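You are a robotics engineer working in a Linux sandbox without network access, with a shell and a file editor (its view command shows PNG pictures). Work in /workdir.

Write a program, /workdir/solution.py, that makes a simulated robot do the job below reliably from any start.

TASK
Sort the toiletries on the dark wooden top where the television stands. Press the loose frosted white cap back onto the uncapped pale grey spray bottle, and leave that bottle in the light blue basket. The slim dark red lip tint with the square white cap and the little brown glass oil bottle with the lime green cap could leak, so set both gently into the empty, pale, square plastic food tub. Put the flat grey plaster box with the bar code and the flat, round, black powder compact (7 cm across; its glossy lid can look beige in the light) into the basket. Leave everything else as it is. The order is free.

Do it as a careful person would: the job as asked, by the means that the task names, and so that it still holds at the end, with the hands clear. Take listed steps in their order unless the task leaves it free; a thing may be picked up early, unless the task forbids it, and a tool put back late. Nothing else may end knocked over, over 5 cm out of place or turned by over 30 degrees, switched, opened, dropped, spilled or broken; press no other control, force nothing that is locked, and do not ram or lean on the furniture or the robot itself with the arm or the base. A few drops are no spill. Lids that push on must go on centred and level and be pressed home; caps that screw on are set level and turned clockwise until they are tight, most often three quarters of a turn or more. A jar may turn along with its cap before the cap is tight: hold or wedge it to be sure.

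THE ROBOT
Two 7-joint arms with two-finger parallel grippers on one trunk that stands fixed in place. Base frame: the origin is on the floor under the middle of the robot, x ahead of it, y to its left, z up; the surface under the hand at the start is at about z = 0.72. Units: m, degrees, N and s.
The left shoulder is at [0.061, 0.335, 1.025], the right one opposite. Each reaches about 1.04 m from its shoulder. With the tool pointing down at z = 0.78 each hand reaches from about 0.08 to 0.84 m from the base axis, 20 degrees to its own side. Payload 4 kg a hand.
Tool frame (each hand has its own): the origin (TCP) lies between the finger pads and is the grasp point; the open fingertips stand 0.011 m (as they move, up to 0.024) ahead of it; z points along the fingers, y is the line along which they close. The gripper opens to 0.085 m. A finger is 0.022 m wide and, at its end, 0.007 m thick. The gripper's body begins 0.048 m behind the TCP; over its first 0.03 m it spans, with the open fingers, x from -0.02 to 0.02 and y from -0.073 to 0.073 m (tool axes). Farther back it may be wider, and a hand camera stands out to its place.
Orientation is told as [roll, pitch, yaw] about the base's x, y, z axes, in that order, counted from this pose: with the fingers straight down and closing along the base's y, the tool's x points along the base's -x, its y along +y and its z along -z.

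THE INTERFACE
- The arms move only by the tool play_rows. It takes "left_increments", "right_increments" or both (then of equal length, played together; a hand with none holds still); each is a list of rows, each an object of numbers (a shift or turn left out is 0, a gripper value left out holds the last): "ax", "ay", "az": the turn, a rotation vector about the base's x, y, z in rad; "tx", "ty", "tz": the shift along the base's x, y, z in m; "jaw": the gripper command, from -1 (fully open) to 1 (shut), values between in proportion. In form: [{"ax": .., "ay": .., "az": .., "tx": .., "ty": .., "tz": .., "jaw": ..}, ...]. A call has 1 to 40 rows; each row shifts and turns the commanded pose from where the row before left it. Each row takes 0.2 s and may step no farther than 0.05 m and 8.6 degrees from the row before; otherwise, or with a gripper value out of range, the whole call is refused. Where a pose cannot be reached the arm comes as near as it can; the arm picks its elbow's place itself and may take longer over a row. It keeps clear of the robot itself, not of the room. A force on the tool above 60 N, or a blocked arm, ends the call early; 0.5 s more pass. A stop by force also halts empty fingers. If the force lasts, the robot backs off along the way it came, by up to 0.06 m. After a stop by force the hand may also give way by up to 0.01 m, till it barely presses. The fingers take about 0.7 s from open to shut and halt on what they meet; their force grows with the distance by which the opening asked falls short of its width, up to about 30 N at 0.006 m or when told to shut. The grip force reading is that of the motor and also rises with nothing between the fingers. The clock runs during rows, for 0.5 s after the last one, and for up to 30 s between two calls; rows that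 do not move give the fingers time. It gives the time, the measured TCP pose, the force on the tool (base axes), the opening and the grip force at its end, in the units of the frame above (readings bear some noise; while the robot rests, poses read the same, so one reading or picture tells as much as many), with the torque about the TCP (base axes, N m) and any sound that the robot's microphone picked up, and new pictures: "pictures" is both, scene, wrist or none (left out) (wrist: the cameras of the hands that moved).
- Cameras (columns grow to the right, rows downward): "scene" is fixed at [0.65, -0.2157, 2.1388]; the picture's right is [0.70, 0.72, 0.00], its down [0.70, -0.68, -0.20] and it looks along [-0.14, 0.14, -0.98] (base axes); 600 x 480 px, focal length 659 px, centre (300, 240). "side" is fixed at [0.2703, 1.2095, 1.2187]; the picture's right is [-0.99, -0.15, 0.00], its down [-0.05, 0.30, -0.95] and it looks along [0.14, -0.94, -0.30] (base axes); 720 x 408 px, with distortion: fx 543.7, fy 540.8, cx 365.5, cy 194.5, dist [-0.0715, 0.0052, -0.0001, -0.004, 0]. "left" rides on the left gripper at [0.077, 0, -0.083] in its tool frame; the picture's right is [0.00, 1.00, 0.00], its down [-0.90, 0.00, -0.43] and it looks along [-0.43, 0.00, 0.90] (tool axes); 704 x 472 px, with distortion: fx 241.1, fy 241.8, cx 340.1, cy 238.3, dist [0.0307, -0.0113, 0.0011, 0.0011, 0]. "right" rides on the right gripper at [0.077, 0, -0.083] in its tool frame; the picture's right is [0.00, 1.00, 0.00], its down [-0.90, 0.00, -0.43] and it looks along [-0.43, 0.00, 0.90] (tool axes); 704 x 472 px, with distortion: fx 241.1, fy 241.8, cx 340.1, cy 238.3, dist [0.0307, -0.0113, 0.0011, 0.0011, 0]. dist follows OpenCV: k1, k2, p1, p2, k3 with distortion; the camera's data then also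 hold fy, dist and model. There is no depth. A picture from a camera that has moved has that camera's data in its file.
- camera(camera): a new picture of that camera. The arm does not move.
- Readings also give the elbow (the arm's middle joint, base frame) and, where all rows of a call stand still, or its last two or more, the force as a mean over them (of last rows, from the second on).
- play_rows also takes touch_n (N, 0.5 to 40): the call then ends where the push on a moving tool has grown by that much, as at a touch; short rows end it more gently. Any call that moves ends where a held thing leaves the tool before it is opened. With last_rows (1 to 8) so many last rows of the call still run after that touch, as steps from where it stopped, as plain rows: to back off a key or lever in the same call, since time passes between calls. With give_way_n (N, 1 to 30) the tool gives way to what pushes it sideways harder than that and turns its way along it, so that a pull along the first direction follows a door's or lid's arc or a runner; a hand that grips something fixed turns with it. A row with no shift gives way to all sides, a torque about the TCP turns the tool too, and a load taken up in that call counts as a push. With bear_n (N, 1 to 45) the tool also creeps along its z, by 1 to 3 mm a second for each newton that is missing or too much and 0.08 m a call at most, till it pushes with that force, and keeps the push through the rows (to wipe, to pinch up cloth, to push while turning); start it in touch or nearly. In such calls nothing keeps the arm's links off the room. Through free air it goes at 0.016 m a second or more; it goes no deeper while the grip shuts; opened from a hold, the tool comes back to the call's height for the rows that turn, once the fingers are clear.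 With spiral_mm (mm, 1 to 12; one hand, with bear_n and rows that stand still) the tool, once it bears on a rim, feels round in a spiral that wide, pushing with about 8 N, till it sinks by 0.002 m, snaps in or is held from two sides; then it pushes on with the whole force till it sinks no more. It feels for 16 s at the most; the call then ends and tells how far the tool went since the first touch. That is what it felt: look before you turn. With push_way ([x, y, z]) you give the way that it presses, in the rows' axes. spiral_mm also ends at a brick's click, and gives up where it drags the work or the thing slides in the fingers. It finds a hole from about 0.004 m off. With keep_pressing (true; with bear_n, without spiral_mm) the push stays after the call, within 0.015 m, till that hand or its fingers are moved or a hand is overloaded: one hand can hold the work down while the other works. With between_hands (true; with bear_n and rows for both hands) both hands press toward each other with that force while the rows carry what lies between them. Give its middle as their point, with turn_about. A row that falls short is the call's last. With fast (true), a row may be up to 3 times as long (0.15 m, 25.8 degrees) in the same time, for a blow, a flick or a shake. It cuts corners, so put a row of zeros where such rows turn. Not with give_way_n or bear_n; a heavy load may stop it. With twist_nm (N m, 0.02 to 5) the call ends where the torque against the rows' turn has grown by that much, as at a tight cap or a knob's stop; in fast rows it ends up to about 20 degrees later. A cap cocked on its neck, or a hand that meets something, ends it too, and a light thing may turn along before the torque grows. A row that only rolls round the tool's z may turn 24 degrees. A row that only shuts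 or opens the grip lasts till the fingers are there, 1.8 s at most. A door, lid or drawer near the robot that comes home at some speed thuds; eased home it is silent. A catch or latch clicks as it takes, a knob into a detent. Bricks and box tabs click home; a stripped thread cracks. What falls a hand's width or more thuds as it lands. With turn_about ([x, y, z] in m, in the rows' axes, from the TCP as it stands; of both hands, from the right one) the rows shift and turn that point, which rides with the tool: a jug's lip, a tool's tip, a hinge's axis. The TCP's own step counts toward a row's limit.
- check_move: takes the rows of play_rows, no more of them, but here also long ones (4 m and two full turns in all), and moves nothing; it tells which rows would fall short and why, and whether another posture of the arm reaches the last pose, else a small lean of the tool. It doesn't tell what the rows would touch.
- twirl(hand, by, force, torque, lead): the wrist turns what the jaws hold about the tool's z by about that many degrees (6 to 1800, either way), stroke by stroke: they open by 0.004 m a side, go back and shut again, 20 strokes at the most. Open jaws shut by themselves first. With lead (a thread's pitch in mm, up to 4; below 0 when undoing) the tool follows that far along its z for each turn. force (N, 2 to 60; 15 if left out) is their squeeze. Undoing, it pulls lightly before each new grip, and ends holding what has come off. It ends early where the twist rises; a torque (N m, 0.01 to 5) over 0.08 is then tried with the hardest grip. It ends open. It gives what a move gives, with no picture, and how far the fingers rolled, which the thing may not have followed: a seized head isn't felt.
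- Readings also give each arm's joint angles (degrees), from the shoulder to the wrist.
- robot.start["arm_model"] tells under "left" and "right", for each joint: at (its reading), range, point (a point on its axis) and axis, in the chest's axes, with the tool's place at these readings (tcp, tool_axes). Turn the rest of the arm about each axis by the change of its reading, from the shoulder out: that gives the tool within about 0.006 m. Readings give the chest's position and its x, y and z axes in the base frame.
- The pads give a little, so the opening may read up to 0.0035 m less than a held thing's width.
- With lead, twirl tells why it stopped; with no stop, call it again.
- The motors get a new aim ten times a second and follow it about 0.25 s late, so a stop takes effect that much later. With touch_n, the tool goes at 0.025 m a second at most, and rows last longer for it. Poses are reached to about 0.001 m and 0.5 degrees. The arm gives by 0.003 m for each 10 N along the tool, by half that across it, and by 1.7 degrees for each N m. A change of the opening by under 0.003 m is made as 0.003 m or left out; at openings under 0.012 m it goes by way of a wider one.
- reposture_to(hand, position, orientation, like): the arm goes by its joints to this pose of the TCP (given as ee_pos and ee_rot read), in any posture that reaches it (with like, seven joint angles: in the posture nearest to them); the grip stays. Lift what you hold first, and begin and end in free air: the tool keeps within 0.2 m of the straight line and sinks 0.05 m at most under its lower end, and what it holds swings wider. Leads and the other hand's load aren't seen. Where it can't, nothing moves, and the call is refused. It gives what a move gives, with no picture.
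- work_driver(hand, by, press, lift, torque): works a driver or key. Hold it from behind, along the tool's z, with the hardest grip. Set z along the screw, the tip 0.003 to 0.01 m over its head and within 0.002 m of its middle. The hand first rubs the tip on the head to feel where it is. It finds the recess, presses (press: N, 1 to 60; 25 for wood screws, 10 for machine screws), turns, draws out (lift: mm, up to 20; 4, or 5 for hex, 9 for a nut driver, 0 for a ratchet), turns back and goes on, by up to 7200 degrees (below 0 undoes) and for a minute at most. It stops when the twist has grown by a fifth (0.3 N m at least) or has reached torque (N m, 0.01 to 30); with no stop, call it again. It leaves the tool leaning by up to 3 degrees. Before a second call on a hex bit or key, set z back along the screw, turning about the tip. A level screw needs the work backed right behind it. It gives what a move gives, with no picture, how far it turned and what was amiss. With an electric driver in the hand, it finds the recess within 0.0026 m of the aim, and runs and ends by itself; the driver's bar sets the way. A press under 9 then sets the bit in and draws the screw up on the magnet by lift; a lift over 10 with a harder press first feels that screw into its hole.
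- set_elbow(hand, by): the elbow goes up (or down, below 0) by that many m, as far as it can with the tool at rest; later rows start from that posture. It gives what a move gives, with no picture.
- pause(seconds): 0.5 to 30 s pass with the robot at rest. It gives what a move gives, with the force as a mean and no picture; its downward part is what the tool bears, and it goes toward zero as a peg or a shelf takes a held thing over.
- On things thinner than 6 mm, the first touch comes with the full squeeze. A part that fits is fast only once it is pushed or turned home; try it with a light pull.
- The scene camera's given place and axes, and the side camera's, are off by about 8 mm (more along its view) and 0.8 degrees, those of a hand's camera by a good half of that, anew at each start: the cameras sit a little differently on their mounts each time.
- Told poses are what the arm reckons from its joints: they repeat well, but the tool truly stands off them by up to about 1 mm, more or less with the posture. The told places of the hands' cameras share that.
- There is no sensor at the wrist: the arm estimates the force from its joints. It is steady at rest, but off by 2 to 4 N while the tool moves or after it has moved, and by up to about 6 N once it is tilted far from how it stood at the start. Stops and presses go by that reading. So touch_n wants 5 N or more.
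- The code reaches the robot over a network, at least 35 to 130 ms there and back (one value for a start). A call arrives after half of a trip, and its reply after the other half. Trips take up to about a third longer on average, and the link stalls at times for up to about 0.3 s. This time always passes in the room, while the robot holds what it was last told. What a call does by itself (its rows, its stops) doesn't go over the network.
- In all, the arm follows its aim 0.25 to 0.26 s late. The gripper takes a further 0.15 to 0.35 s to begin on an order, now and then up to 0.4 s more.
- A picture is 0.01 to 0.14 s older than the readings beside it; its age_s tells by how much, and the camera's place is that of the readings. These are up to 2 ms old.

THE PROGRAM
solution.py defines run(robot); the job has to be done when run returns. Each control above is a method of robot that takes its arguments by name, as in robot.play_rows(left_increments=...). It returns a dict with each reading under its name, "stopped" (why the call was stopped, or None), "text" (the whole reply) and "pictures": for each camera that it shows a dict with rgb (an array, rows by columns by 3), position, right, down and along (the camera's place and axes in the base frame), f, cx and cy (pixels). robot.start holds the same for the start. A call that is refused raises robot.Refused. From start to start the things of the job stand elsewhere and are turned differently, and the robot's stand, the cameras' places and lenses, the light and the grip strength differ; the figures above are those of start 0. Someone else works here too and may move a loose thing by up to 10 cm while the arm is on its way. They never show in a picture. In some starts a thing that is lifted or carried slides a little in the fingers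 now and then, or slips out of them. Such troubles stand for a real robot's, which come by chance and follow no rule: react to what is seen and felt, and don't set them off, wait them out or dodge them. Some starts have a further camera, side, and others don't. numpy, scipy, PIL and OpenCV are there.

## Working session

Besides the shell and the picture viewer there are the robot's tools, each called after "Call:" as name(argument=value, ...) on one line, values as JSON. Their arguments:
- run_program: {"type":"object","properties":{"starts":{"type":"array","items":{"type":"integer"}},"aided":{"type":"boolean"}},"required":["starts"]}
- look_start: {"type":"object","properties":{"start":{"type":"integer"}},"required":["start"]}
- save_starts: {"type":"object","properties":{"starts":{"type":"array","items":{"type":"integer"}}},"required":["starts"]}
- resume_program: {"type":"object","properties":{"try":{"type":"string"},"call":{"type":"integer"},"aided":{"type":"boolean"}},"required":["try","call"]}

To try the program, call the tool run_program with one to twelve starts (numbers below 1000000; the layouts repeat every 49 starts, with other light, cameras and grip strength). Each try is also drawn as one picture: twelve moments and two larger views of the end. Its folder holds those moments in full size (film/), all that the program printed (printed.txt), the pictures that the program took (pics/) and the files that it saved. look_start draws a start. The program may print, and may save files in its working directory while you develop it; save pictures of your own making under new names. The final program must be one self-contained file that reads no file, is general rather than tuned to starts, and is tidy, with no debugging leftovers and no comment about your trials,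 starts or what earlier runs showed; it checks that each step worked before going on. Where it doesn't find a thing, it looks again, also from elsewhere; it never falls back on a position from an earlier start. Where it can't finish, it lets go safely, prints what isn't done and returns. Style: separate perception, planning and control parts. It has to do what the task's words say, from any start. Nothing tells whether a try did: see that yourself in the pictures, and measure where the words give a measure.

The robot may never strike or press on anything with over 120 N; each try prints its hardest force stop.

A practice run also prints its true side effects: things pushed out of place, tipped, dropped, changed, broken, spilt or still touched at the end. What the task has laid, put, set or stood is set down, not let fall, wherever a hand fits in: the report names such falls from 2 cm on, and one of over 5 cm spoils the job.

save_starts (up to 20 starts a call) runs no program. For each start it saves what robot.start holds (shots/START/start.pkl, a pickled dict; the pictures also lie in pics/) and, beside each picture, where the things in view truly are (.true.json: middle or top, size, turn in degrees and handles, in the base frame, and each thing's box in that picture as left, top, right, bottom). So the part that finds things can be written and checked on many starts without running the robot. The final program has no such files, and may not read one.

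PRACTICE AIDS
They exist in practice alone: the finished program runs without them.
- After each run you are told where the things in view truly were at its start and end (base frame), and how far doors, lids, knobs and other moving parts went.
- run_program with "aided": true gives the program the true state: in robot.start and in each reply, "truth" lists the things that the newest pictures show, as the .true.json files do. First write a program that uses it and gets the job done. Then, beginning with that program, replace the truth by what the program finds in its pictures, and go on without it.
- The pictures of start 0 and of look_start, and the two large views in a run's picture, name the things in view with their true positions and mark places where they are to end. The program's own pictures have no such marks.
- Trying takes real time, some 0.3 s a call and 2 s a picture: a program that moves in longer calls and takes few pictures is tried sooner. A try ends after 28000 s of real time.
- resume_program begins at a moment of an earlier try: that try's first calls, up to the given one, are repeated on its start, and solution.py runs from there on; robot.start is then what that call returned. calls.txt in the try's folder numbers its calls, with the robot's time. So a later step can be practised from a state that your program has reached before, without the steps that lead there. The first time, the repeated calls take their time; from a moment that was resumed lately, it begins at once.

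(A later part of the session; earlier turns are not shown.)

```bash
cd /workdir && cat src/c_*.py | sed -n 1,330p
```

```text
# ======================================================================================
# Planning: reach, clearance and paths
# ======================================================================================

SHOULDERS = {"left": np.array([0.06, 0.33, 1.025]), "right": np.array([0.06, -0.33, 1.025])}
UPPER_ARM, FOREARM, WRIST_TO_TCP = 0.4208, 0.3143, 0.3095
FULL_REACH = 0.732      # the farthest that the wrist is ever sent from the shoulder
HEADINGS = np.arange(0.0, 360.0, 10.0)
PATH_STEP, PATH_TURN = 0.01, 2.0


def nearest_side(sides, point):
    return min(sides, key=lambda side: level_distance(SHOULDERS[side], point))


def tool_axes(heading, lean):
    """Fingers down with the camera toward `heading`, then the tips swung that way by `lean`."""
    heading, lean = np.broadcast_arrays(heading, np.radians(lean))
    ahead, cos, sin = way(heading), np.cos(lean)[..., None], np.sin(lean)[..., None]
    x, z = cos * ahead + sin * UP, sin * ahead - cos * UP
    return np.stack([x, np.cross(z, x), z], -1)


def posture(side, tool):
    """With the elbow up: the wrist's distance from the shoulder, its three angles and the elbow."""
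    fingers = tool.R[..., 2]
    to_wrist = tool.p - WRIST_TO_TCP * fingers - SHOULDERS[side]
    reach, out = np.linalg.norm(to_wrist, axis=-1), unit(to_wrist)
    hinge = unit(np.cross(UP, out))
    cos = np.clip((UPPER_ARM ** 2 + reach ** 2 - FOREARM ** 2) / (2 * UPPER_ARM * reach), -1, 1)[..., None]
    elbow = UPPER_ARM * (cos * out + np.sqrt(1 - cos ** 2) * np.cross(out, hinge))
    forearm = unit(to_wrist - elbow)
    wrist_hinge = unit(np.cross(forearm, fingers))
    bend = np.degrees(np.arccos(np.clip(np.sum(forearm * fingers, -1), -1, 1)))
    return (reach, signed_angle(hinge, wrist_hinge, forearm), bend,
            signed_angle(-wrist_hinge, tool.R[..., 1], fingers), elbow + SHOULDERS[side])


def strain(side, tool):
    """About 0 in an easy posture, growing toward the joints' ends, infinite beyond them."""
    reach, twist, bend, roll, _ = posture(side, tool)
    twist, roll = np.abs(twist), np.abs(roll)
    cost = (ramp(reach, 0.64, 0.72) ** 2 + 2 * ramp(reach, 0.42, 0.3) ** 2 + 2 * ramp(bend, 45, 15) ** 2
            + ramp(bend, 85, 110) ** 2 + ramp(twist, 20, 75) ** 2 + 2 * ramp(roll, 80, 160) ** 2)
    possible = (reach > 0.3) & (reach < 0.722) & (bend > 15) & (bend < 110) & (twist < 75) & (roll < 160)
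    return np.where(possible, cost, np.inf)


def working_strain(side, tools, lift=0.07):
    """The strain at these poses and above them, and the cost of a flat hand and of being in the other arm's way."""
    from_other = np.linalg.norm((tools.p - SHOULDERS[other_side(side)])[..., :2], axis=-1)
    steepness = -tools.R[..., 2, 2]
    flatness = np.where(steepness > 0.35, 4 * ramp(steepness, 0.7, 0.35), np.inf)
    return (np.maximum(strain(side, tools), strain(side, tools.shifted(lift * UP))) + flatness
            + 4 * ramp(from_other, 0.48, 0.3))


@lru_cache(None)
def hand_balls(opening):
    """Centres and radii of balls, in the tool frame, that stand for the hand and its camera.

    The gap between the fingers counts too, for what gets in there is caught along with the load.
    """
    gap = product((-0.011, 0.0, 0.011), (-opening / 4, opening / 4), np.linspace(fingertip(opening) - 0.02, -0.045, 6))
    balls = [(*point, 0.0) for point in gap]
    for half, corners in hand_links(opening):
        for a, b in zip(corners, corners[1:] + corners[:1]):
            n = int(np.ceil(np.hypot(a[0] - b[0], a[1] - b[1]) / 0.011))
            balls += [(x, *c, 0.0) for c in np.linspace(a, b, n, endpoint=False) for x in (-half, 0, half)]
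    balls += [(0.0, 0.0, z, 0.047) for z in np.arange(-0.115, -0.34, -0.035)]
    balls += [(0.082, 0.0, -0.095, 0.032), (0.05, 0.0, -0.125, 0.03), (0.065, 0.0, -0.175, 0.04)]
    return np.array(balls)[:, :3], np.array(balls)[:, 3]


def load_points(thing):
    """Points round a thing from its foot to its top, in its own frame."""
    ring = np.vstack([outline(*thing.footprint, 0.008)[0], np.zeros(3)])
    return np.vstack([ring + z * UP for z in np.linspace(0, thing.height, 2 + int(thing.height / 0.02))])


def highest(thing, pose):
    return pose.apply(load_points(thing))[:, 2].max()


def focus(thing, pose):
    """The point of a thing that pictures are aimed at."""
    return pose.p + thing.height * pose.R[:, 2] * (1.0 if pose.upright else 0.5)


def distance_to(thing, pose, points):
    """Signed distance to a thing and the space it stands over; of a container, only the wall counts."""
    local = (points - pose.p) @ pose.R
    across = outside(thing, local)
    above = np.maximum(local[..., 2] - thing.height, -local[..., 2] - 0.3 * pose.R[2, 2])
    if thing.rim:
        across = np.maximum(across, WALL_SLOPE * np.minimum(above, 0) - thing.rim - across)
    return np.hypot(np.maximum(across, 0), np.maximum(above, 0)) + np.minimum(np.maximum(across, above), 0)


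def distance_field(solid):
    """For a stack of level slices: how many cells each cell lies from the nearest solid one."""
    within = np.array([cv2.distanceTransform(np.uint8(~part), cv2.DIST_L2, cv2.DIST_MASK_PRECISE) for part in solid])
    within = np.minimum(within, 1000) ** 2
    squares = within.copy()
    for apart in range(1, len(solid)):
        np.minimum(squares[apart:], within[:-apart] + apart ** 2, out=squares[apart:])
        np.minimum(squares[:-apart], within[apart:] + apart ** 2, out=squares[:-apart])
    return np.sqrt(squares, out=squares)


class Room:
    """What is known of the room: the top's edge, the things of the job and the relief of the rest.

    Until there is a relief, only the space high above the front of the top counts as free.
    """

    def __init__(self, edge):
        self.edge = edge
        self.things = {}
        self.grid = self.relief = self.distances = self.bare = None

    def depth(self, points):
        return (points - self.edge.p) @ self.edge.R[:, 0]

    def along(self, points):
        return (points - self.edge.p) @ self.edge.R[:, 1]

    def strip(self, middle, span, depth, cell):
        """A grid from just before the edge to this depth, and `span` to both sides of `middle`."""
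        corner = Pose(np.array([-0.045, middle - span, 0.0]), np.eye(3))
        return Grid(self.edge @ corner, (round((depth + 0.045) / cell), round(2 * span / cell)), cell)

    def set_relief(self, grid, relief, wall, bare):
        """Keep the relief, with the wall and without the things of the job, and where the wood is bare."""
        places = grid.places(TOP)
        relief = np.where(self.depth(places) > -0.02, relief, TOP)
        taken_out = np.zeros(grid.shape, bool)
        for thing, pose in self.things.items():
            local = (places + (relief - TOP)[..., None] * UP - pose.p) @ pose.R
            across, along = outside(thing, local), local[..., 2]
            own = (across < 0.008) & (along < thing.height + 0.015) & (pose.upright | (along > -0.008))
            taken_out |= own & (across > -thing.rim - 0.009) if thing.rim else own
        relief[taken_out] = TOP
        relief = np.where(ndimage.maximum_filter(taken_out, 7), ndimage.grey_opening(relief, 3), relief)
        parts, _ = ndimage.label(relief > TOP + 0.02, np.ones((3, 3)))
        relief[(parts > 0) & (np.bincount(parts.ravel())[parts] < 20)] = TOP
        relief[np.arange(grid.shape[0])[:, None] >= wall] = np.inf
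        levels = np.arange(TOP, TOP + 0.25, grid.cell)
        solid = (relief > levels[:, None, None] - grid.cell / 2) & (relief > TOP + 0.0075)
        self.grid, self.relief = grid, relief
        self.bare = grid.cell * ndimage.distance_transform_edt(ndimage.median_filter(bare | taken_out, 5))
        self.distances = grid.cell * np.where(solid, 0.5 - distance_field(~solid), distance_field(solid) - 0.5)

    def after(self, move):
        """The room as it will be when this move has been made."""
        later = copy(self)
        later.things = {**self.things, move.hold.thing: move.end}
        return later

    def foot_height(self, point):
        """The height of the floor that a thing at this point stands on."""
        return TOP + FLOOR * any(self.contains(container, point) for container in (BASKET, TUB))

    def contains(self, container, point):
        pose = self.things.get(container)
        return pose is not None and outside(container, (point - pose.p) @ pose.R) < 0

    def at(self, cells, points):
        return ndimage.map_coordinates(cells, np.moveaxis(self.grid.index(points), -1, 0), order=0, mode="nearest")

    def bare_radius(self, points):
        """How far round these points the top is plain wood."""
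        return self.at(self.bare, points)

    def surface(self, points):
        """The height of whatever lies under these points, the containers aside."""
        heights = self.at(self.relief, points)
        for thing, pose in self.things.items():
            if not thing.rim:
                top = pose.p + thing.height * pose.R[:, 2]
                covered = outside(thing, (points - top) * [1, 1, 0] @ about_z(pose.yaw)) < 0.004
                heights = np.where(covered, np.maximum(heights, top[2]), heights)
        return heights

    def gaps(self, points, ignore=()):
        """The distance of each point from everything but the bare top."""
        if self.distances is None:
            return np.minimum(0.2 - self.depth(points), points[..., 2] - TOP - 0.14)
        cells = [(points[..., 2] - TOP) / self.grid.cell, *np.moveaxis(self.grid.index(points), -1, 0)]
        gaps = ndimage.map_coordinates(self.distances, cells, order=1, mode="nearest")
        flat = points.reshape(-1, 3)
        low, high = flat.min(0), flat.max(0)
        for thing, pose in self.things.items():
            near = np.linalg.norm(np.clip(pose.p, low, high) - pose.p) < thing.height + thing.footprint[0] / 2 + 0.04
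            if near and thing not in ignore:
                gaps = np.minimum(gaps, distance_to(thing, pose, points))
        return gaps

    def hand_gaps(self, tools, opening, ignore=()):
        """The least distance of the fingers, and of the rest of the hand, from the room."""
        centres, radii = hand_balls(round(opening, 3))
        points = tools.apply(centres)
        gaps = self.gaps(points, ignore) - radii
        gaps[points[..., 2] - radii < TOP + 0.001] = -1.0
        fingers = centres[:, 2] > -0.035
        return gaps[..., fingers].min(-1), gaps[..., ~fingers].min(-1)

    def clearance(self, tools, opening, hold):
        """The least distance of the hand, and of what it holds, from the room."""
        ignore = (hold.thing,) if hold else ()
        gap = np.minimum(*self.hand_gaps(tools, opening, ignore))
        if hold:
            load = (tools @ hold.pose).apply(load_points(hold.thing))
            gap = np.minimum(gap, np.minimum(self.gaps(load, ignore), load[..., 2] - TOP).min(-1))
        return gap

    def crowding(self, tools, opening, ignore=()):
        """0 where the hand has plenty of room, growing as it gets tight, infinite where it would touch."""
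        fingers, body = self.hand_gaps(tools, opening, ignore)
        cost = 3 * ramp(fingers, 0.014, 0.0) ** 2 + 4 * ramp(body, 0.025, 0.0) ** 2
        return np.where((fingers > 0.0005) & (body > 0.003), cost, np.inf)


def cheapest(costs, extra, limit=np.inf):
    """The index and total of the least cost + extra(indices), asking `extra` as seldom as can be."""
    order, best = np.argsort(costs), None
    for i in range(0, len(order), 48):
        batch = order[i:i + 48][costs[order[i:i + 48]] < limit]
        if not len(batch):
            break
        totals = costs[batch] + extra(batch)
        if totals.min() < limit:
            best, limit = batch[totals.argmin()], totals.min()
    return best, limit


def straight(side, start, end, roll=None):
    """Poses in small steps from start to end, turning the way that keeps the wrist in its range."""
    swing_axis = np.cross(start.R[:, 2], end.R[:, 2])
    swing = unit(swing_axis) * np.arctan2(np.linalg.norm(swing_axis), start.R[:, 2] @ end.R[:, 2])
    turn = signed_angle(Rotation.from_rotvec(swing).apply(start.R[:, 1]), end.R[:, 1], end.R[:, 2])
    if roll is None:
        roll = posture(side, start)[3]
    if abs(turn) > 5:
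        turn += 360 * np.round((posture(side, end)[3] - roll - turn) / 360)
    n = int(max(1, np.ceil(np.linalg.norm(end.p - start.p) / PATH_STEP),
                np.ceil(np.hypot(turn, np.degrees(np.linalg.norm(swing))) / PATH_TURN)))
    part = np.arange(1, n + 1)[:, None] / n
    turns = Rotation.from_rotvec(part * swing) * Rotation.from_rotvec(part * start.R[:, 2] * np.radians(turn))
    return Pose(start.p + part * (end.p - start.p), turns.as_matrix() @ start.R)


def taut(heights):
    """The lowest curve over these heights that has no dips."""
    hull = [0]
    for i in range(1, len(heights)):
        while len(hull) > 1 and ((heights[hull[-1]] - heights[hull[-2]]) * (i - hull[-2])
                                 <= (heights[i] - heights[hull[-2]]) * (hull[-1] - hull[-2])):
            hull.pop()
        hull.append(i)
    return np.interp(np.arange(len(heights)), hull, heights[hull])


def plan_path(room, side, start, end, opening, roll=None, hold=None):
    """Legs from start to end: straight up, across as low as is safe, and straight down."""
    line = straight(side, start, end, roll)
    line = Pose(np.vstack([start.p, line.p]), np.concatenate([start.R[None], line.R]))
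    clearance = partial(room.clearance, opening=opening, hold=hold)
    if clearance(line[-1:])[0] < 0:
        raise OutOfReach(f"no room for the {side} hand")
    arch = np.sin(np.linspace(0, np.pi, len(line.p)))[:, None] ** 0.7 if len(line.p) > 2 else 0.0
    for margin, bulge in product((0.02, 0.012), (0.0, 0.03, 0.06, 0.1, 0.15)):
        base = line.shifted(-bulge * np.nan_to_num(arch) * room.edge.R[:, 0])
        low, high = np.zeros(len(base.p)), np.maximum(TOP + 0.33 - base.p[:, 2], 0)
        most = clearance(base.shifted(high[:, None] * UP))
        if most.min() < min(0.015, most[0], max(most[-1], 0.004)) - 0.001:
            continue
        wanted = np.minimum(margin, most - 0.001)
        high[clearance(base) >= wanted] = 0.0
        for _ in range(6):
            half = (low + high) / 2
            clear = clearance(base.shifted(half[:, None] * UP)) >= wanted
            low, high = np.where(clear, low, half), np.where(clear, half, high)
        across = base.shifted((taut(ndimage.maximum_filter1d(high, 3) + base.p[:, 2]) - base.p[:, 2])[:, None] * UP)
        reach = posture(side, across)[0]
        if reach.min() > 0.26 and reach.max() < FULL_REACH:
            return straight(side, start, across[0]), refined(across), straight(side, across[-1], end)
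    raise OutOfReach(f"no free way for the {side} hand")


def refined(path):
    """The same path from its second pose on, with poses put in where its steps are long."""
    parts = [(path.p[i - 1] + (path.p[i] - path.p[i - 1]) * k / n, path.R[i])
             for i in range(1, len(path.p))
             for n in [max(1, int(np.ceil(np.linalg.norm(path.p[i] - path.p[i - 1]) / 0.012)))]
             for k in range(1, n + 1)]
    return Pose(*map(np.array, zip(*parts)))


def plan_view(room, side, camera_place, target, heading, limit=3.0):
    """The tool pose that shows the target best from about this place; None if there is none."""
    headings, leans, pulls = (a.ravel() for a in np.meshgrid(HEADINGS, np.arange(5.0, 56, 8), [0, 0.04, 0.08, 0.12]))
    axes = tool_axes(headings, leans)
    places = camera_place + pulls[:, None] * unit((SHOULDERS[side] - camera_place) * [1, 1, 0])
    tools = Pose(places - axes @ CAMERA_MOUNT.p, axes)
    seen = (tools @ CAMERA_MOUNT).inverse().apply(target[None])[:, 0]
    across, down = seen[:, 0] / seen[:, 2], seen[:, 1] / seen[:, 2]
    costs = (strain(side, tools) + 15 * pulls + 2 * across ** 2 + 4 * (down + 0.15) ** 2
             + 0.8 * (1 - way(headings) @ way(heading)))
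    costs[(np.abs(across) > 0.8) | (down > 0.25) | (down < -0.7)] = np.inf
    best, _ = cheapest(costs, lambda i: np.where(room.clearance(tools[i], FULL_OPENING, None) > 0.02, 0, np.inf), limit)
    return None if best is None else tools[best]


def plan_glances(room, side, axes, target, distance, opening, hold):
    """Tool poses with these axes, best first and some way apart, that show the target beyond the fingers.

    A load is kept over the top where that can be done.
    """
    across, down, scales = (a.ravel() for a in np.meshgrid(
        np.linspace(-0.6, 0.6, 9), np.linspace(-0.65, -0.15, 6), [0.85, 1.0, 1.2, 1.45, 1.7]))
    rays = unit(np.column_stack([across, down, np.ones(len(down))])) @ (axes @ CAMERA_MOUNT.R).T
    tools = Pose(target - distance * scales[:, None] * rays - axes @ CAMERA_MOUNT.p, np.tile(axes, (len(rays), 1, 1)))
    costs = working_strain(side, tools, 0.02) + across ** 2 + 4 * (down + 0.35) ** 2 + np.abs(scales - 1)
    costs[room.clearance(tools, opening, hold) < 0.015] = np.inf
    if hold:
        costs += 4 * ramp(room.depth((tools @ hold.pose).p), 0.04, -0.01)
    while np.isfinite(costs.min()):
```

```bash
cd /workdir && cat src/c_*.py | sed -n 331,630p; cat src/d_*.py
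```

```text
        best = tools[costs.argmin()]
        yield best
        costs[np.linalg.norm(tools.p - best.p, axis=1) < 0.25 * distance] = np.inf


def plan_stations(room, sides, middle, span):
    """For each arm, the places along the edge that it is to look from, the middle ones first."""
    alongs = middle + np.arange(-span, span + 0.01, 0.06)
    places = room.edge.apply(np.column_stack([np.full(len(alongs), 0.08), alongs, np.zeros(len(alongs))]))
    distances = {side: np.linalg.norm(places - SHOULDERS[side], axis=1) for side in sides}
    nearest, stations = np.min(list(distances.values()), 0), {}
    for side in sides:
        count = np.count_nonzero(distances[side] == nearest)
        if count >= 3:
            own = np.sort(alongs[np.argsort(distances[side] - nearest, kind="stable")[:max(count, 6)]])
            stations[side] = own if abs(own[0] - middle) <= abs(own[-1] - middle) else own[::-1]
    return stations


def plan_survey_view(room, side, along, number):
    """One of a row of viewing poses that zigzags along the edge."""
    depth = (0.04, 0.13)[number % 2]
    place, target = room.edge.apply(np.array([[depth, along, TOP + 0.31], [0.11 + depth / 2, along, TOP]]))
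    return plan_view(room, side, place, target, room.edge.yaw + (-35, 0, 35)[number % 3])


def skeleton(side, tools):
    """Points along the arm, from the shoulder to the TCP and the camera."""
    joints = [np.broadcast_to(SHOULDERS[side], tools.p.shape), posture(side, tools)[4],
              tools.p - WRIST_TO_TCP * tools.R[..., 2], tools.p, (tools @ CAMERA_MOUNT).p]
    return np.concatenate([np.linspace(a, b, 6, axis=-2) for a, b in zip(joints, joints[1:])], -2)


def plan_parking(room, side, now, others):
    """Resting poses high over or before the top's edge, best first: away from the other arm while
    its tool goes from one of the poses `others` to the next."""
    bearings, radii = (a.ravel() for a in np.meshgrid(np.arange(-110.0, 111, 10), [0.24, 0.3, 0.36, 0.42]))
    tools = Pose(SHOULDERS[side] + radii[:, None] * way(bearings), tool_axes(bearings, 0.0))
    other = other_side(side)
    legs = zip(others, others[1:] + others[-1:])
    swept = [skeleton(other, straight(other, a, b)[::-4]).reshape(-1, 3) for a, b in legs]
    gap = cKDTree(np.vstack(swept)).query(skeleton(side, tools))[0].min(-1)
    depth, moved = room.depth(tools.p), np.linalg.norm(tools.p - now.p, axis=1)
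    from_shoulder = np.linalg.norm((np.linspace(now.p, tools.p, 12) - SHOULDERS[side])[..., :2], axis=-1).min(0)
    costs = 15 * ramp(gap, 0.28, 0.0) + 2 * ramp(depth, 0.0, 0.1) + 3 * np.abs(radii - 0.36) + moved + (moved > 0.03)
    off_trunk = (tools.p[:, 0] > 0.13) | (np.abs(tools.p[:, 1]) > 0.5)
    free = off_trunk & (from_shoulder > 0.2) & (depth < 0.09) & (room.clearance(tools, FULL_OPENING, None) > 0.03)
    return [tools[i] for i in np.argsort(costs) if free[i]]


# ======================================================================================
# Planning: where to take hold, and where to put things
# ======================================================================================

@dataclass(frozen=True)
class Hold:
    """How a thing sits in the fingers."""
    thing: Thing
    width: float
    pose: Pose          # the thing's frame in the tool's
    play: float         # room on either side between it and the open pads

    @property
    def wide(self):
        return min(self.width + 2 * self.play, FULL_OPENING)

    @property
    def tight(self):
        return self.width - self.thing.squeeze

    @property
    def loose(self):
        return self.width + 0.009

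    def tool_at(self, thing_pose):
        return thing_pose @ self.pose.inverse()

    def found_at(self, tool, thing_pose):
        """This hold with the thing at the place where it was seen; the fingers keep it square."""
        return replace(self, pose=Pose((tool.inverse() @ thing_pose).p, self.pose.R))

    @property
    def overlap(self):
        """How far the thing can slide down before it leaves the pads."""
        return self.thing.height - self.pose.inverse().apply(fingertip(self.width) * UP[None])[0, 2]

    def at_its_end(self, width):
        """This hold with the thing, now this wide between the pads, as far down as it can hang."""
        return replace(self, width=width, pose=self.pose.shifted(-self.overlap * self.pose.R[:, 2]))


@dataclass(frozen=True)
class Spots:
    """Places for the foot of a thing, each with its cost."""
    places: np.ndarray
    costs: np.ndarray
    on_bottle: bool = False
    yaw: float = None       # the turn of the thing that is best, if any
    lying: bool = False     # the thing is to lie on its side, with its middle at the place


@dataclass(frozen=True)
class Move:
    """How one arm is to take a thing and where it is to leave it."""
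    side: str
    hold: Hold
    start: Pose         # the thing as it stands, with its frame turned to suit the hold
    end: Pose
    final: bool = True  # False where the end is only a stop on the way to its goal


def holds_for(thing, play):
    """The ways to hold a standing thing from above, each with its cost."""
    sides = [(0.0, thing.footprint[1])]
    if thing.symmetry == 180:
        sides.append((90.0, thing.footprint[0]))
    leans = (0.0, 8.0, 16.0, 24.0, 31.0, 38.0, 45.0, -10.0, -20.0)
    offsets = (0.0,) if thing.round else (0.0, 0.004, -0.004)
    for (heading, width), lean, offset, (rank, height) in product(sides, leans, offsets, enumerate(thing.grips)):
        axes = tool_axes(heading, lean)
        pad_end = np.array([offset - 0.004 * np.clip(lean / 20, -1, 1), 0.0, fingertip(width)])
        lower_corner = 0.011 * abs(axes[2, 0]) + pad_end[0] * axes[2, 0]
        height = max(height, lower_corner + 0.0015)
        cost = 0.35 * rank + (lean / 30) ** 2 + 0.2 * (lean < 0) + 60 * abs(offset)
        yield Hold(thing, width, Pose(height * UP - axes @ pad_end, axes).inverse(), play), cost


def holds_across(thing, play):
    """The ways to hold a toppled thing from the side of it that is up, each with its cost."""
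    width = thing.footprint[1]
    for camera, lean, (rank, height) in product((1, -1), np.arange(30.0, 140, 7.5), enumerate(thing.grips[:2])):
        axes = tool_axes(90.0 - 90.0 * camera, camera * lean)
        pad_end = np.array([width / 2 - 0.002 - 0.011 * abs(axes[0, 0]), 0.0, height])
        yield Hold(thing, width, Pose(pad_end - fingertip(width) * axes[:, 2], axes).inverse(), play), 0.35 * rank


def turned(places, yaws):
    """Upright poses for every pair of place and yaw."""
    axes = np.array([about_z(yaw) for yaw in yaws])
    return Pose(np.repeat(places, len(yaws), 0), np.tile(axes, (len(places), 1, 1)))


def hook(side):
    """How the cap moves in its own frame, from over the collar's top, to slip over the collar.

    One side (1 or -1 along x) dips past the collar's edge and is drawn against it, which centres
    the cap; then the other side is let down.
    """
    keys = np.array([(0.003, 0.008, 14), (0.003, 0.0027, 14), (-0.002, 0.0027, 14),
                     (-0.002, -0.003, 0), (0.0, -0.004, 0)])
    steps = [np.linspace(a, b, 5)[[1, 2, 3, 4, 4]] for a, b in zip(keys, keys[1:])]
    along, up, tilt = np.vstack([keys[0], *steps]).T
    return Pose(np.column_stack([side * along, np.zeros(len(up)), up]),
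                Rotation.from_euler("y", side * tilt[:, None], degrees=True).as_matrix())


def hook_costs(room, side, hold, seats):
    """The cost of hooking the held cap on toward 1 and toward -1, for these poses of the seated cap."""
    tools = [hold.tool_at(seats.shifted((COLLAR - CAP_SEAT) * UP) @ hook(toward)[0]) for toward in (1, -1)]
    return [strain(side, tool) + room.crowding(tool, hold.width, (CAP, BOTTLE)) for tool in tools]


def plan_place(room, side, hold, spots, limit=np.inf):
    """The best pose to leave the held thing in, and its cost; no pose if there is none under the limit."""
    thing, poses = hold.thing, turned(spots.places, HEADINGS)
    costs = np.repeat(spots.costs, len(HEADINGS))
    if spots.yaw is not None:
        costs += 6 * (1 - poses.R[..., 0] @ way(spots.yaw))
    if spots.lying:
        poses = poses @ Pose(np.array([-thing.height, 0.0, thing.footprint[1]]) / 2, lying_axes(0.0, 0.0))
    tools = hold.tool_at(poses)

    def tightness(i):
        if spots.on_bottle:
            hooking = np.minimum(*hook_costs(room, side, hold, poses[i]))
            return room.crowding(tools[i], hold.loose, (CAP, BOTTLE)) + hooking
        fits = room.gaps(poses[i].shifted(0.008 * UP).apply(load_points(thing)), (thing,)).min(-1) > 0.002
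        return np.where(fits, room.crowding(tools[i], hold.loose, (thing,)), np.inf)

    best, cost = cheapest(costs + working_strain(side, tools), tightness, limit)
    return (None if best is None else poses[best]), cost


def plan_grasp(room, thing, spots, sides, play):
    """The move that best suits both taking the thing and placing it at one of these spots; None if none does."""
    pose = room.things[thing]
    poses = pose @ turned(np.zeros((1, 3)), HEADINGS if thing.round else np.arange(0, 360, thing.symmetry))
    holds = [*holds_for(thing, play), *(() if pose.upright else holds_across(thing, play))]
    lift = TOP + BASKET.height * room.contains(BASKET, pose.p) + 0.025 - pose.p[2]
    options = []
    for side, (hold, cost) in product(sides, holds):
        tools = hold.tool_at(poses)
        comes_out = posture(side, tools.shifted(lift * UP))[0] < FULL_REACH - 0.004
        best, cost = cheapest(np.where(comes_out, cost + working_strain(side, tools), np.inf),
                              lambda i: room.crowding(tools[i], hold.wide, (thing,)))
        if best is not None:
            options.append((cost, side, hold, poses[best]))
    move, least = None, np.inf
    for cost, side, hold, pose in sorted(options, key=lambda option: option[0]):
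        place, place_cost = plan_place(room, side, hold, spots, least - cost)
        if place is not None:
            move, least = Move(side, hold, pose, place), cost + place_cost
    return move


def tub_spots(room, thing):
    """The four quarters of the tub's floor, those far from what stands there first."""
    places = room.things[TUB].apply(0.019 * way(np.arange(45.0, 360, 90)) + FLOOR * UP)
    others = [room.things[t].p for t in (OIL, TINT) if t is not thing and t in room.things]
    return Spots(places, sum((10 * ramp(np.linalg.norm(places - p, axis=1), 0.034, 0.02) for p in others), np.zeros(4)))


def basket_spots(room, thing):
    """Low places in the basket where a flat thing is borne by what lies there, with no hole to slide into."""
    basket, radius = room.things[BASKET], max(thing.top[:2]) / 2
    x, y = np.meshgrid(np.arange(-0.084, 0.085, 0.004), np.arange(-0.052, 0.053, 0.004))
    local = np.column_stack([x.ravel(), y.ravel(), np.zeros(x.size)])
    local = local[outside(BASKET, local) < -thing.top[1] / 2 - BASKET.rim - 0.008]
    disc = np.vstack([r * way(np.arange(0.0, 360, 0.2 / r)) for r in np.arange(radius + 0.016, 0.002, -0.004)])
    places, heights = basket.apply(local), room.surface(basket.apply(local[:, None] + disc))
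    under = np.linalg.norm(disc, axis=1) < radius + 0.001
    places[:, 2] = np.maximum(np.percentile(heights[:, under], 99, axis=1), TOP + FLOOR)
    off_wall = outside(BASKET, local[:, None] + disc) < -BASKET.rim - 0.012
    holes = np.mean(off_wall * ramp(places[:, 2:] - heights, 0.04, 0.07), axis=1)
    sticks_out = ramp(places[:, 2] - TOP - BASKET.height, -0.004, 0.004)
    costs = 150 * (places[:, 2] - TOP) + 30 * holes + 20 * sticks_out
    order = np.argsort(costs)[:120]
    return Spots(places[order], costs[order] - costs.min())


def over_the_rim(container, pose):
    """How far above this pose a thing hangs clear of the container."""
    return max(TOP + container.height - pose.p[2], 0.0) + 0.028


def goal_spots(room, thing):
    """Where the job wants this thing."""
    if GOALS[thing] is BOTTLE:
        return Spots(room.things[BOTTLE].p[None] + CAP_SEAT * UP, np.zeros(1), on_bottle=True)
    return tub_spots(room, thing) if GOALS[thing] is TUB else basket_spots(room, thing)


def spare_spots(room, thing, near, failed, yaw=None, lying=False):
    """Places on the plain wood under or near a point, away from those that have failed."""
    origin, radius = at_height(near, TOP), (thing.height if lying else thing.footprint[0]) / 2
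    places = origin + np.vstack([np.zeros(3), *(r * way(np.arange(0.0, 360, 12)) for r in np.arange(0.02, 0.25, 0.02))])
    costs = 30 * np.linalg.norm(places - origin, axis=1) + 20 * ramp(room.bare_radius(places) - radius, 0.012, -0.008)
    costs[room.depth(places) < 0.02 + radius] = np.inf
    for i, place in enumerate(places):
        if room.foot_height(place) > TOP or any(level_distance(place, spot) < 0.05 for spot in failed):
            costs[i] = np.inf
    return Spots(places, costs, yaw=yaw, lying=lying)


def plan_direct(room, thing, sides, play):
    """A move right to the thing's goal; None if no one hold serves all the way."""
    return plan_grasp(room, thing, goal_spots(room, thing), sides, play)


def plan_stopover(room, thing, sides, play, lying=False):
    """A move to a place on the top from where the thing can be brought to its goal; None if there is none.

    A toppled thing that is to stay lying is turned with its top toward the arm: so it can be stood up best.
    """
    midway, failed = (room.things[thing].p + room.things[GOALS[thing]].p) / 2, []
    yaw = azimuth(SHOULDERS[nearest_side(sides, midway)] - midway) if lying else None
    onward = (plan_direct, plan_stopover) if lying else (plan_direct,)
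    for _ in range(6):
        move = plan_grasp(room, thing, spare_spots(room, thing, midway, failed, yaw, lying), sides, play)
        if move is None:
            break
        if any(plan(room.after(move), thing, sides, thing.play) for plan in onward):
            return replace(move, final=False)
        failed.append(focus(thing, move.end))
    return None


def plan_move(room, thing, sides):
    """The next move of a thing toward its goal. Only where it is hemmed in are the fingers opened less than usual."""
    plans = [plan_direct, plan_stopover]
    if not room.things[thing].upright:
        plans.append(partial(plan_stopover, lying=True))
    for play, plan in product((thing.play, 0.0035), plans):
        if move := plan(room, thing, sides, play):
            return move
    raise Trouble(f"no way to take and place the {thing.name}")


def plan_press(room, sides, top):
    """The arm and pose in which shut fingertips rest on this point from above."""
    headings, leans = (a.ravel() for a in np.meshgrid(HEADINGS, [0.0, 6.0, 12.0]))
    axes = tool_axes(headings, leans)
    tools = Pose(top - fingertip(0.0) * axes[..., 2], axes)
    options = [(cheapest(working_strain(side, tools) + leans / 3,
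                         lambda i: room.crowding(tools[i], 0.0, (CAP, BOTTLE))), side) for side in sides]
    (best, _), side = min(options, key=lambda option: option[0][1])
    if best is None:
        raise Trouble("no way to press the cap")
    return side, tools[best]


# ======================================================================================
# Control
# ======================================================================================

def jaw_command(opening):
    return float(np.clip(1 - 2 * opening / FULL_OPENING, -1, 1))


def rows_along(start, path, stride):
    """Rows for play_rows that lead from `start` through every stride-th pose of the path."""
    count = len(path.p)
    rows, last = [], start
    for i in np.round(np.linspace(0, count, int(np.ceil(count / stride)) + 1)[1:]).astype(int) - 1:
        turn = Rotation.from_matrix(path.R[i] @ last.R.T).as_rotvec()
        rows.append(dict(zip(("tx", "ty", "tz", "ax", "ay", "az"), map(float, (*(path.p[i] - last.p), *turn)))))
        last = path[i]
    return rows


class Arm:
    """One arm: its latest readings, what it holds, and its moves."""

    def __init__(self, robot, side):
        self.robot, self.side = robot, side
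        self.reply = robot.start
        self.mount_error = None
        self.hold = None
        self.snapped = False

    def read(self, name):
        return self.reply[f"{self.side}_{name}"]

    @property
    def pose(self):
        turn = Rotation.from_euler("xyz", self.read("ee_rot"), degrees=True).as_matrix()
        return Pose(np.array(self.read("ee_pos"), float), turn @ FINGERS_DOWN)

    @property
    def opening(self):
        return self.read("opening")

    @property
    def load(self):
        """The pose of the held thing."""
        return self.pose @ self.hold.pose

    @property
    def roll(self):
        return self.read("joint angles")[6] * (1 if self.side == "left" else -1)

    @property
    def bearing(self):
        """The angle of the first joint at which the shoulder faces the wrist."""
        wrist = self.pose.p - WRIST_TO_TCP * self.pose.R[:, 2]
        return float(azimuth(wrist - SHOULDERS[self.side])) * (-1 if self.side == "left" else 1)

    @property
    def wound_up(self):
        return abs(self.read("joint angles")[0] - self.bearing) > 90

    def picture(self):
        view = View(self.side, self.robot.camera(camera=self.side)["pictures"][self.side], self.pose, self.opening)
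        view.remount(self.mount_error)
        return view

    def call(self, control, **arguments):
        try:
            return getattr(self.robot, control)(**arguments)
        except self.robot.Refused as refusal:
            raise OutOfReach(f"the {self.side} arm refused a move: {refusal}") from refusal

    def play(self, rows, **options):
        """Play rows; gives why they were stopped, if so. Raises Trouble if the load slips."""
        self.reply = self.call("play_rows", **{f"{self.side}_increments": rows}, **options)
        self.snapped |= any("heard" in line and "snap" in line for line in self.reply["text"].splitlines())
        stopped = self.reply["stopped"]
        if self.hold and not self.feels(self.hold):
            self.check_hold()
        return stopped

    @property
    def squeezing(self):
        return self.read("finger_force") > 4

    def feels(self, hold):
        return self.squeezing and -0.0045 < self.opening - hold.width < 0.008

    def check_hold(self):
        """Let the fingers come to rest; raises Trouble if they are empty or have a new part of the load."""
        self.reply = self.call("pause", seconds=1.5)
        hold = self.hold
        if not self.squeezing:
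            self.open_to(hold.loose)
            raise Trouble(f"the {hold.thing.name} slipped out of the fingers")
        if not self.feels(hold):
            self.hold = hold.at_its_end(self.opening)
            raise Trouble(f"the {hold.thing.name} slipped in the fingers")

    def check_reach(self, rows):
        if "fall short" in self.call("check_move", **{f"{self.side}_increments": rows})["text"]:
            raise OutOfReach(f"the {self.side} arm cannot follow the path")

    def follow(self, path, stride=4):
        """Move through free air along the path; with a load, slowly and a short way at a time."""
        stride, count = (min(stride, 2), 5) if self.hold else (stride, 40)
        rows = rows_along(self.pose, path, stride)
        for i in range(0, len(rows), count):
            if i % 40 == 0:
                self.check_reach(rows[i:i + 40])
            if stopped := self.play(rows[i:i + count]):
                raise Trouble(f"the {self.side} arm was stopped: {stopped}")

    def go(self, end, stride=2):
        self.follow(straight(self.side, self.pose, end, self.roll), stride)

    def settle(self, target, tolerance=0.0005):
        """Go to a pose close by, correcting until the readings agree with it."""
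        for _ in range(5):
            if np.linalg.norm(target.p - self.pose.p) < tolerance:
                return
            self.play(rows_along(self.pose, straight(self.side, self.pose, target, self.roll), 1))

    def lower_to(self, z, step=0.002):
        """Go straight down to this height; tells whether something was touched on the way."""
        while self.pose.p[2] > z + 0.0015:
            drop = min(self.pose.p[2] - z, 40 * step)
            count = int(np.ceil(drop / step - 1e-6))
            rows, before = [{"tz": -drop / count}] * count, self.pose.p[2]
            self.check_reach(rows)
            if self.play(rows, touch_n=5):
                return True
            if drop < 40 * step or before - self.pose.p[2] < drop / 2:
                break
        return False

    def feel_along(self, path):
        """Follow a path of small steps till its end or a touch."""
        rows = rows_along(self.pose, path, 1)
        self.check_reach(rows)
        self.play(rows, touch_n=5)

    def raise_elbow(self):
        """Bring the elbow back up if it has sagged."""
        sag = posture(self.side, self.pose)[4][2] - self.read("elbow")[2]
        if sag > 0.035:
            self.reply = self.call("set_elbow", hand=self.side, by=float(sag))

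    def unwind(self):
        """Swing the shoulder round to the hand's side; the hand has to be in free air."""
        self.reply = self.call("reposture_to", hand=self.side, position=self.read("ee_pos"),
                               orientation=self.read("ee_rot"), like=[self.bearing, 10, 0, 90, 0, 80, 0])

    def open_to(self, opening):
        self.hold = None
        if abs(opening - self.opening) > 0.002:
            self.play([{"jaw": jaw_command(opening)}])

    def grip(self, hold):
        self.play([{"jaw": jaw_command(hold.tight)}])
        if not self.feels(hold):
            self.open_to(hold.wide)
            raise Trouble(f"the fingers did not close on the {hold.thing.name}")
        self.hold = hold

    def press_until_snap(self, most):
        """Push straight down, a little harder each time, till something snaps or at `most` newtons."""
        start, resting = self.pose.p, self.read("ft_force")[2]
        for _ in range(24):
            if self.snapped or self.read("ft_force")[2] - resting > most:
                break
            drift = 0.7 * (start - self.pose.p)
            if self.play([{"tx": float(drift[0]), "ty": float(drift[1]), "tz": -0.002}]):
                break
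```

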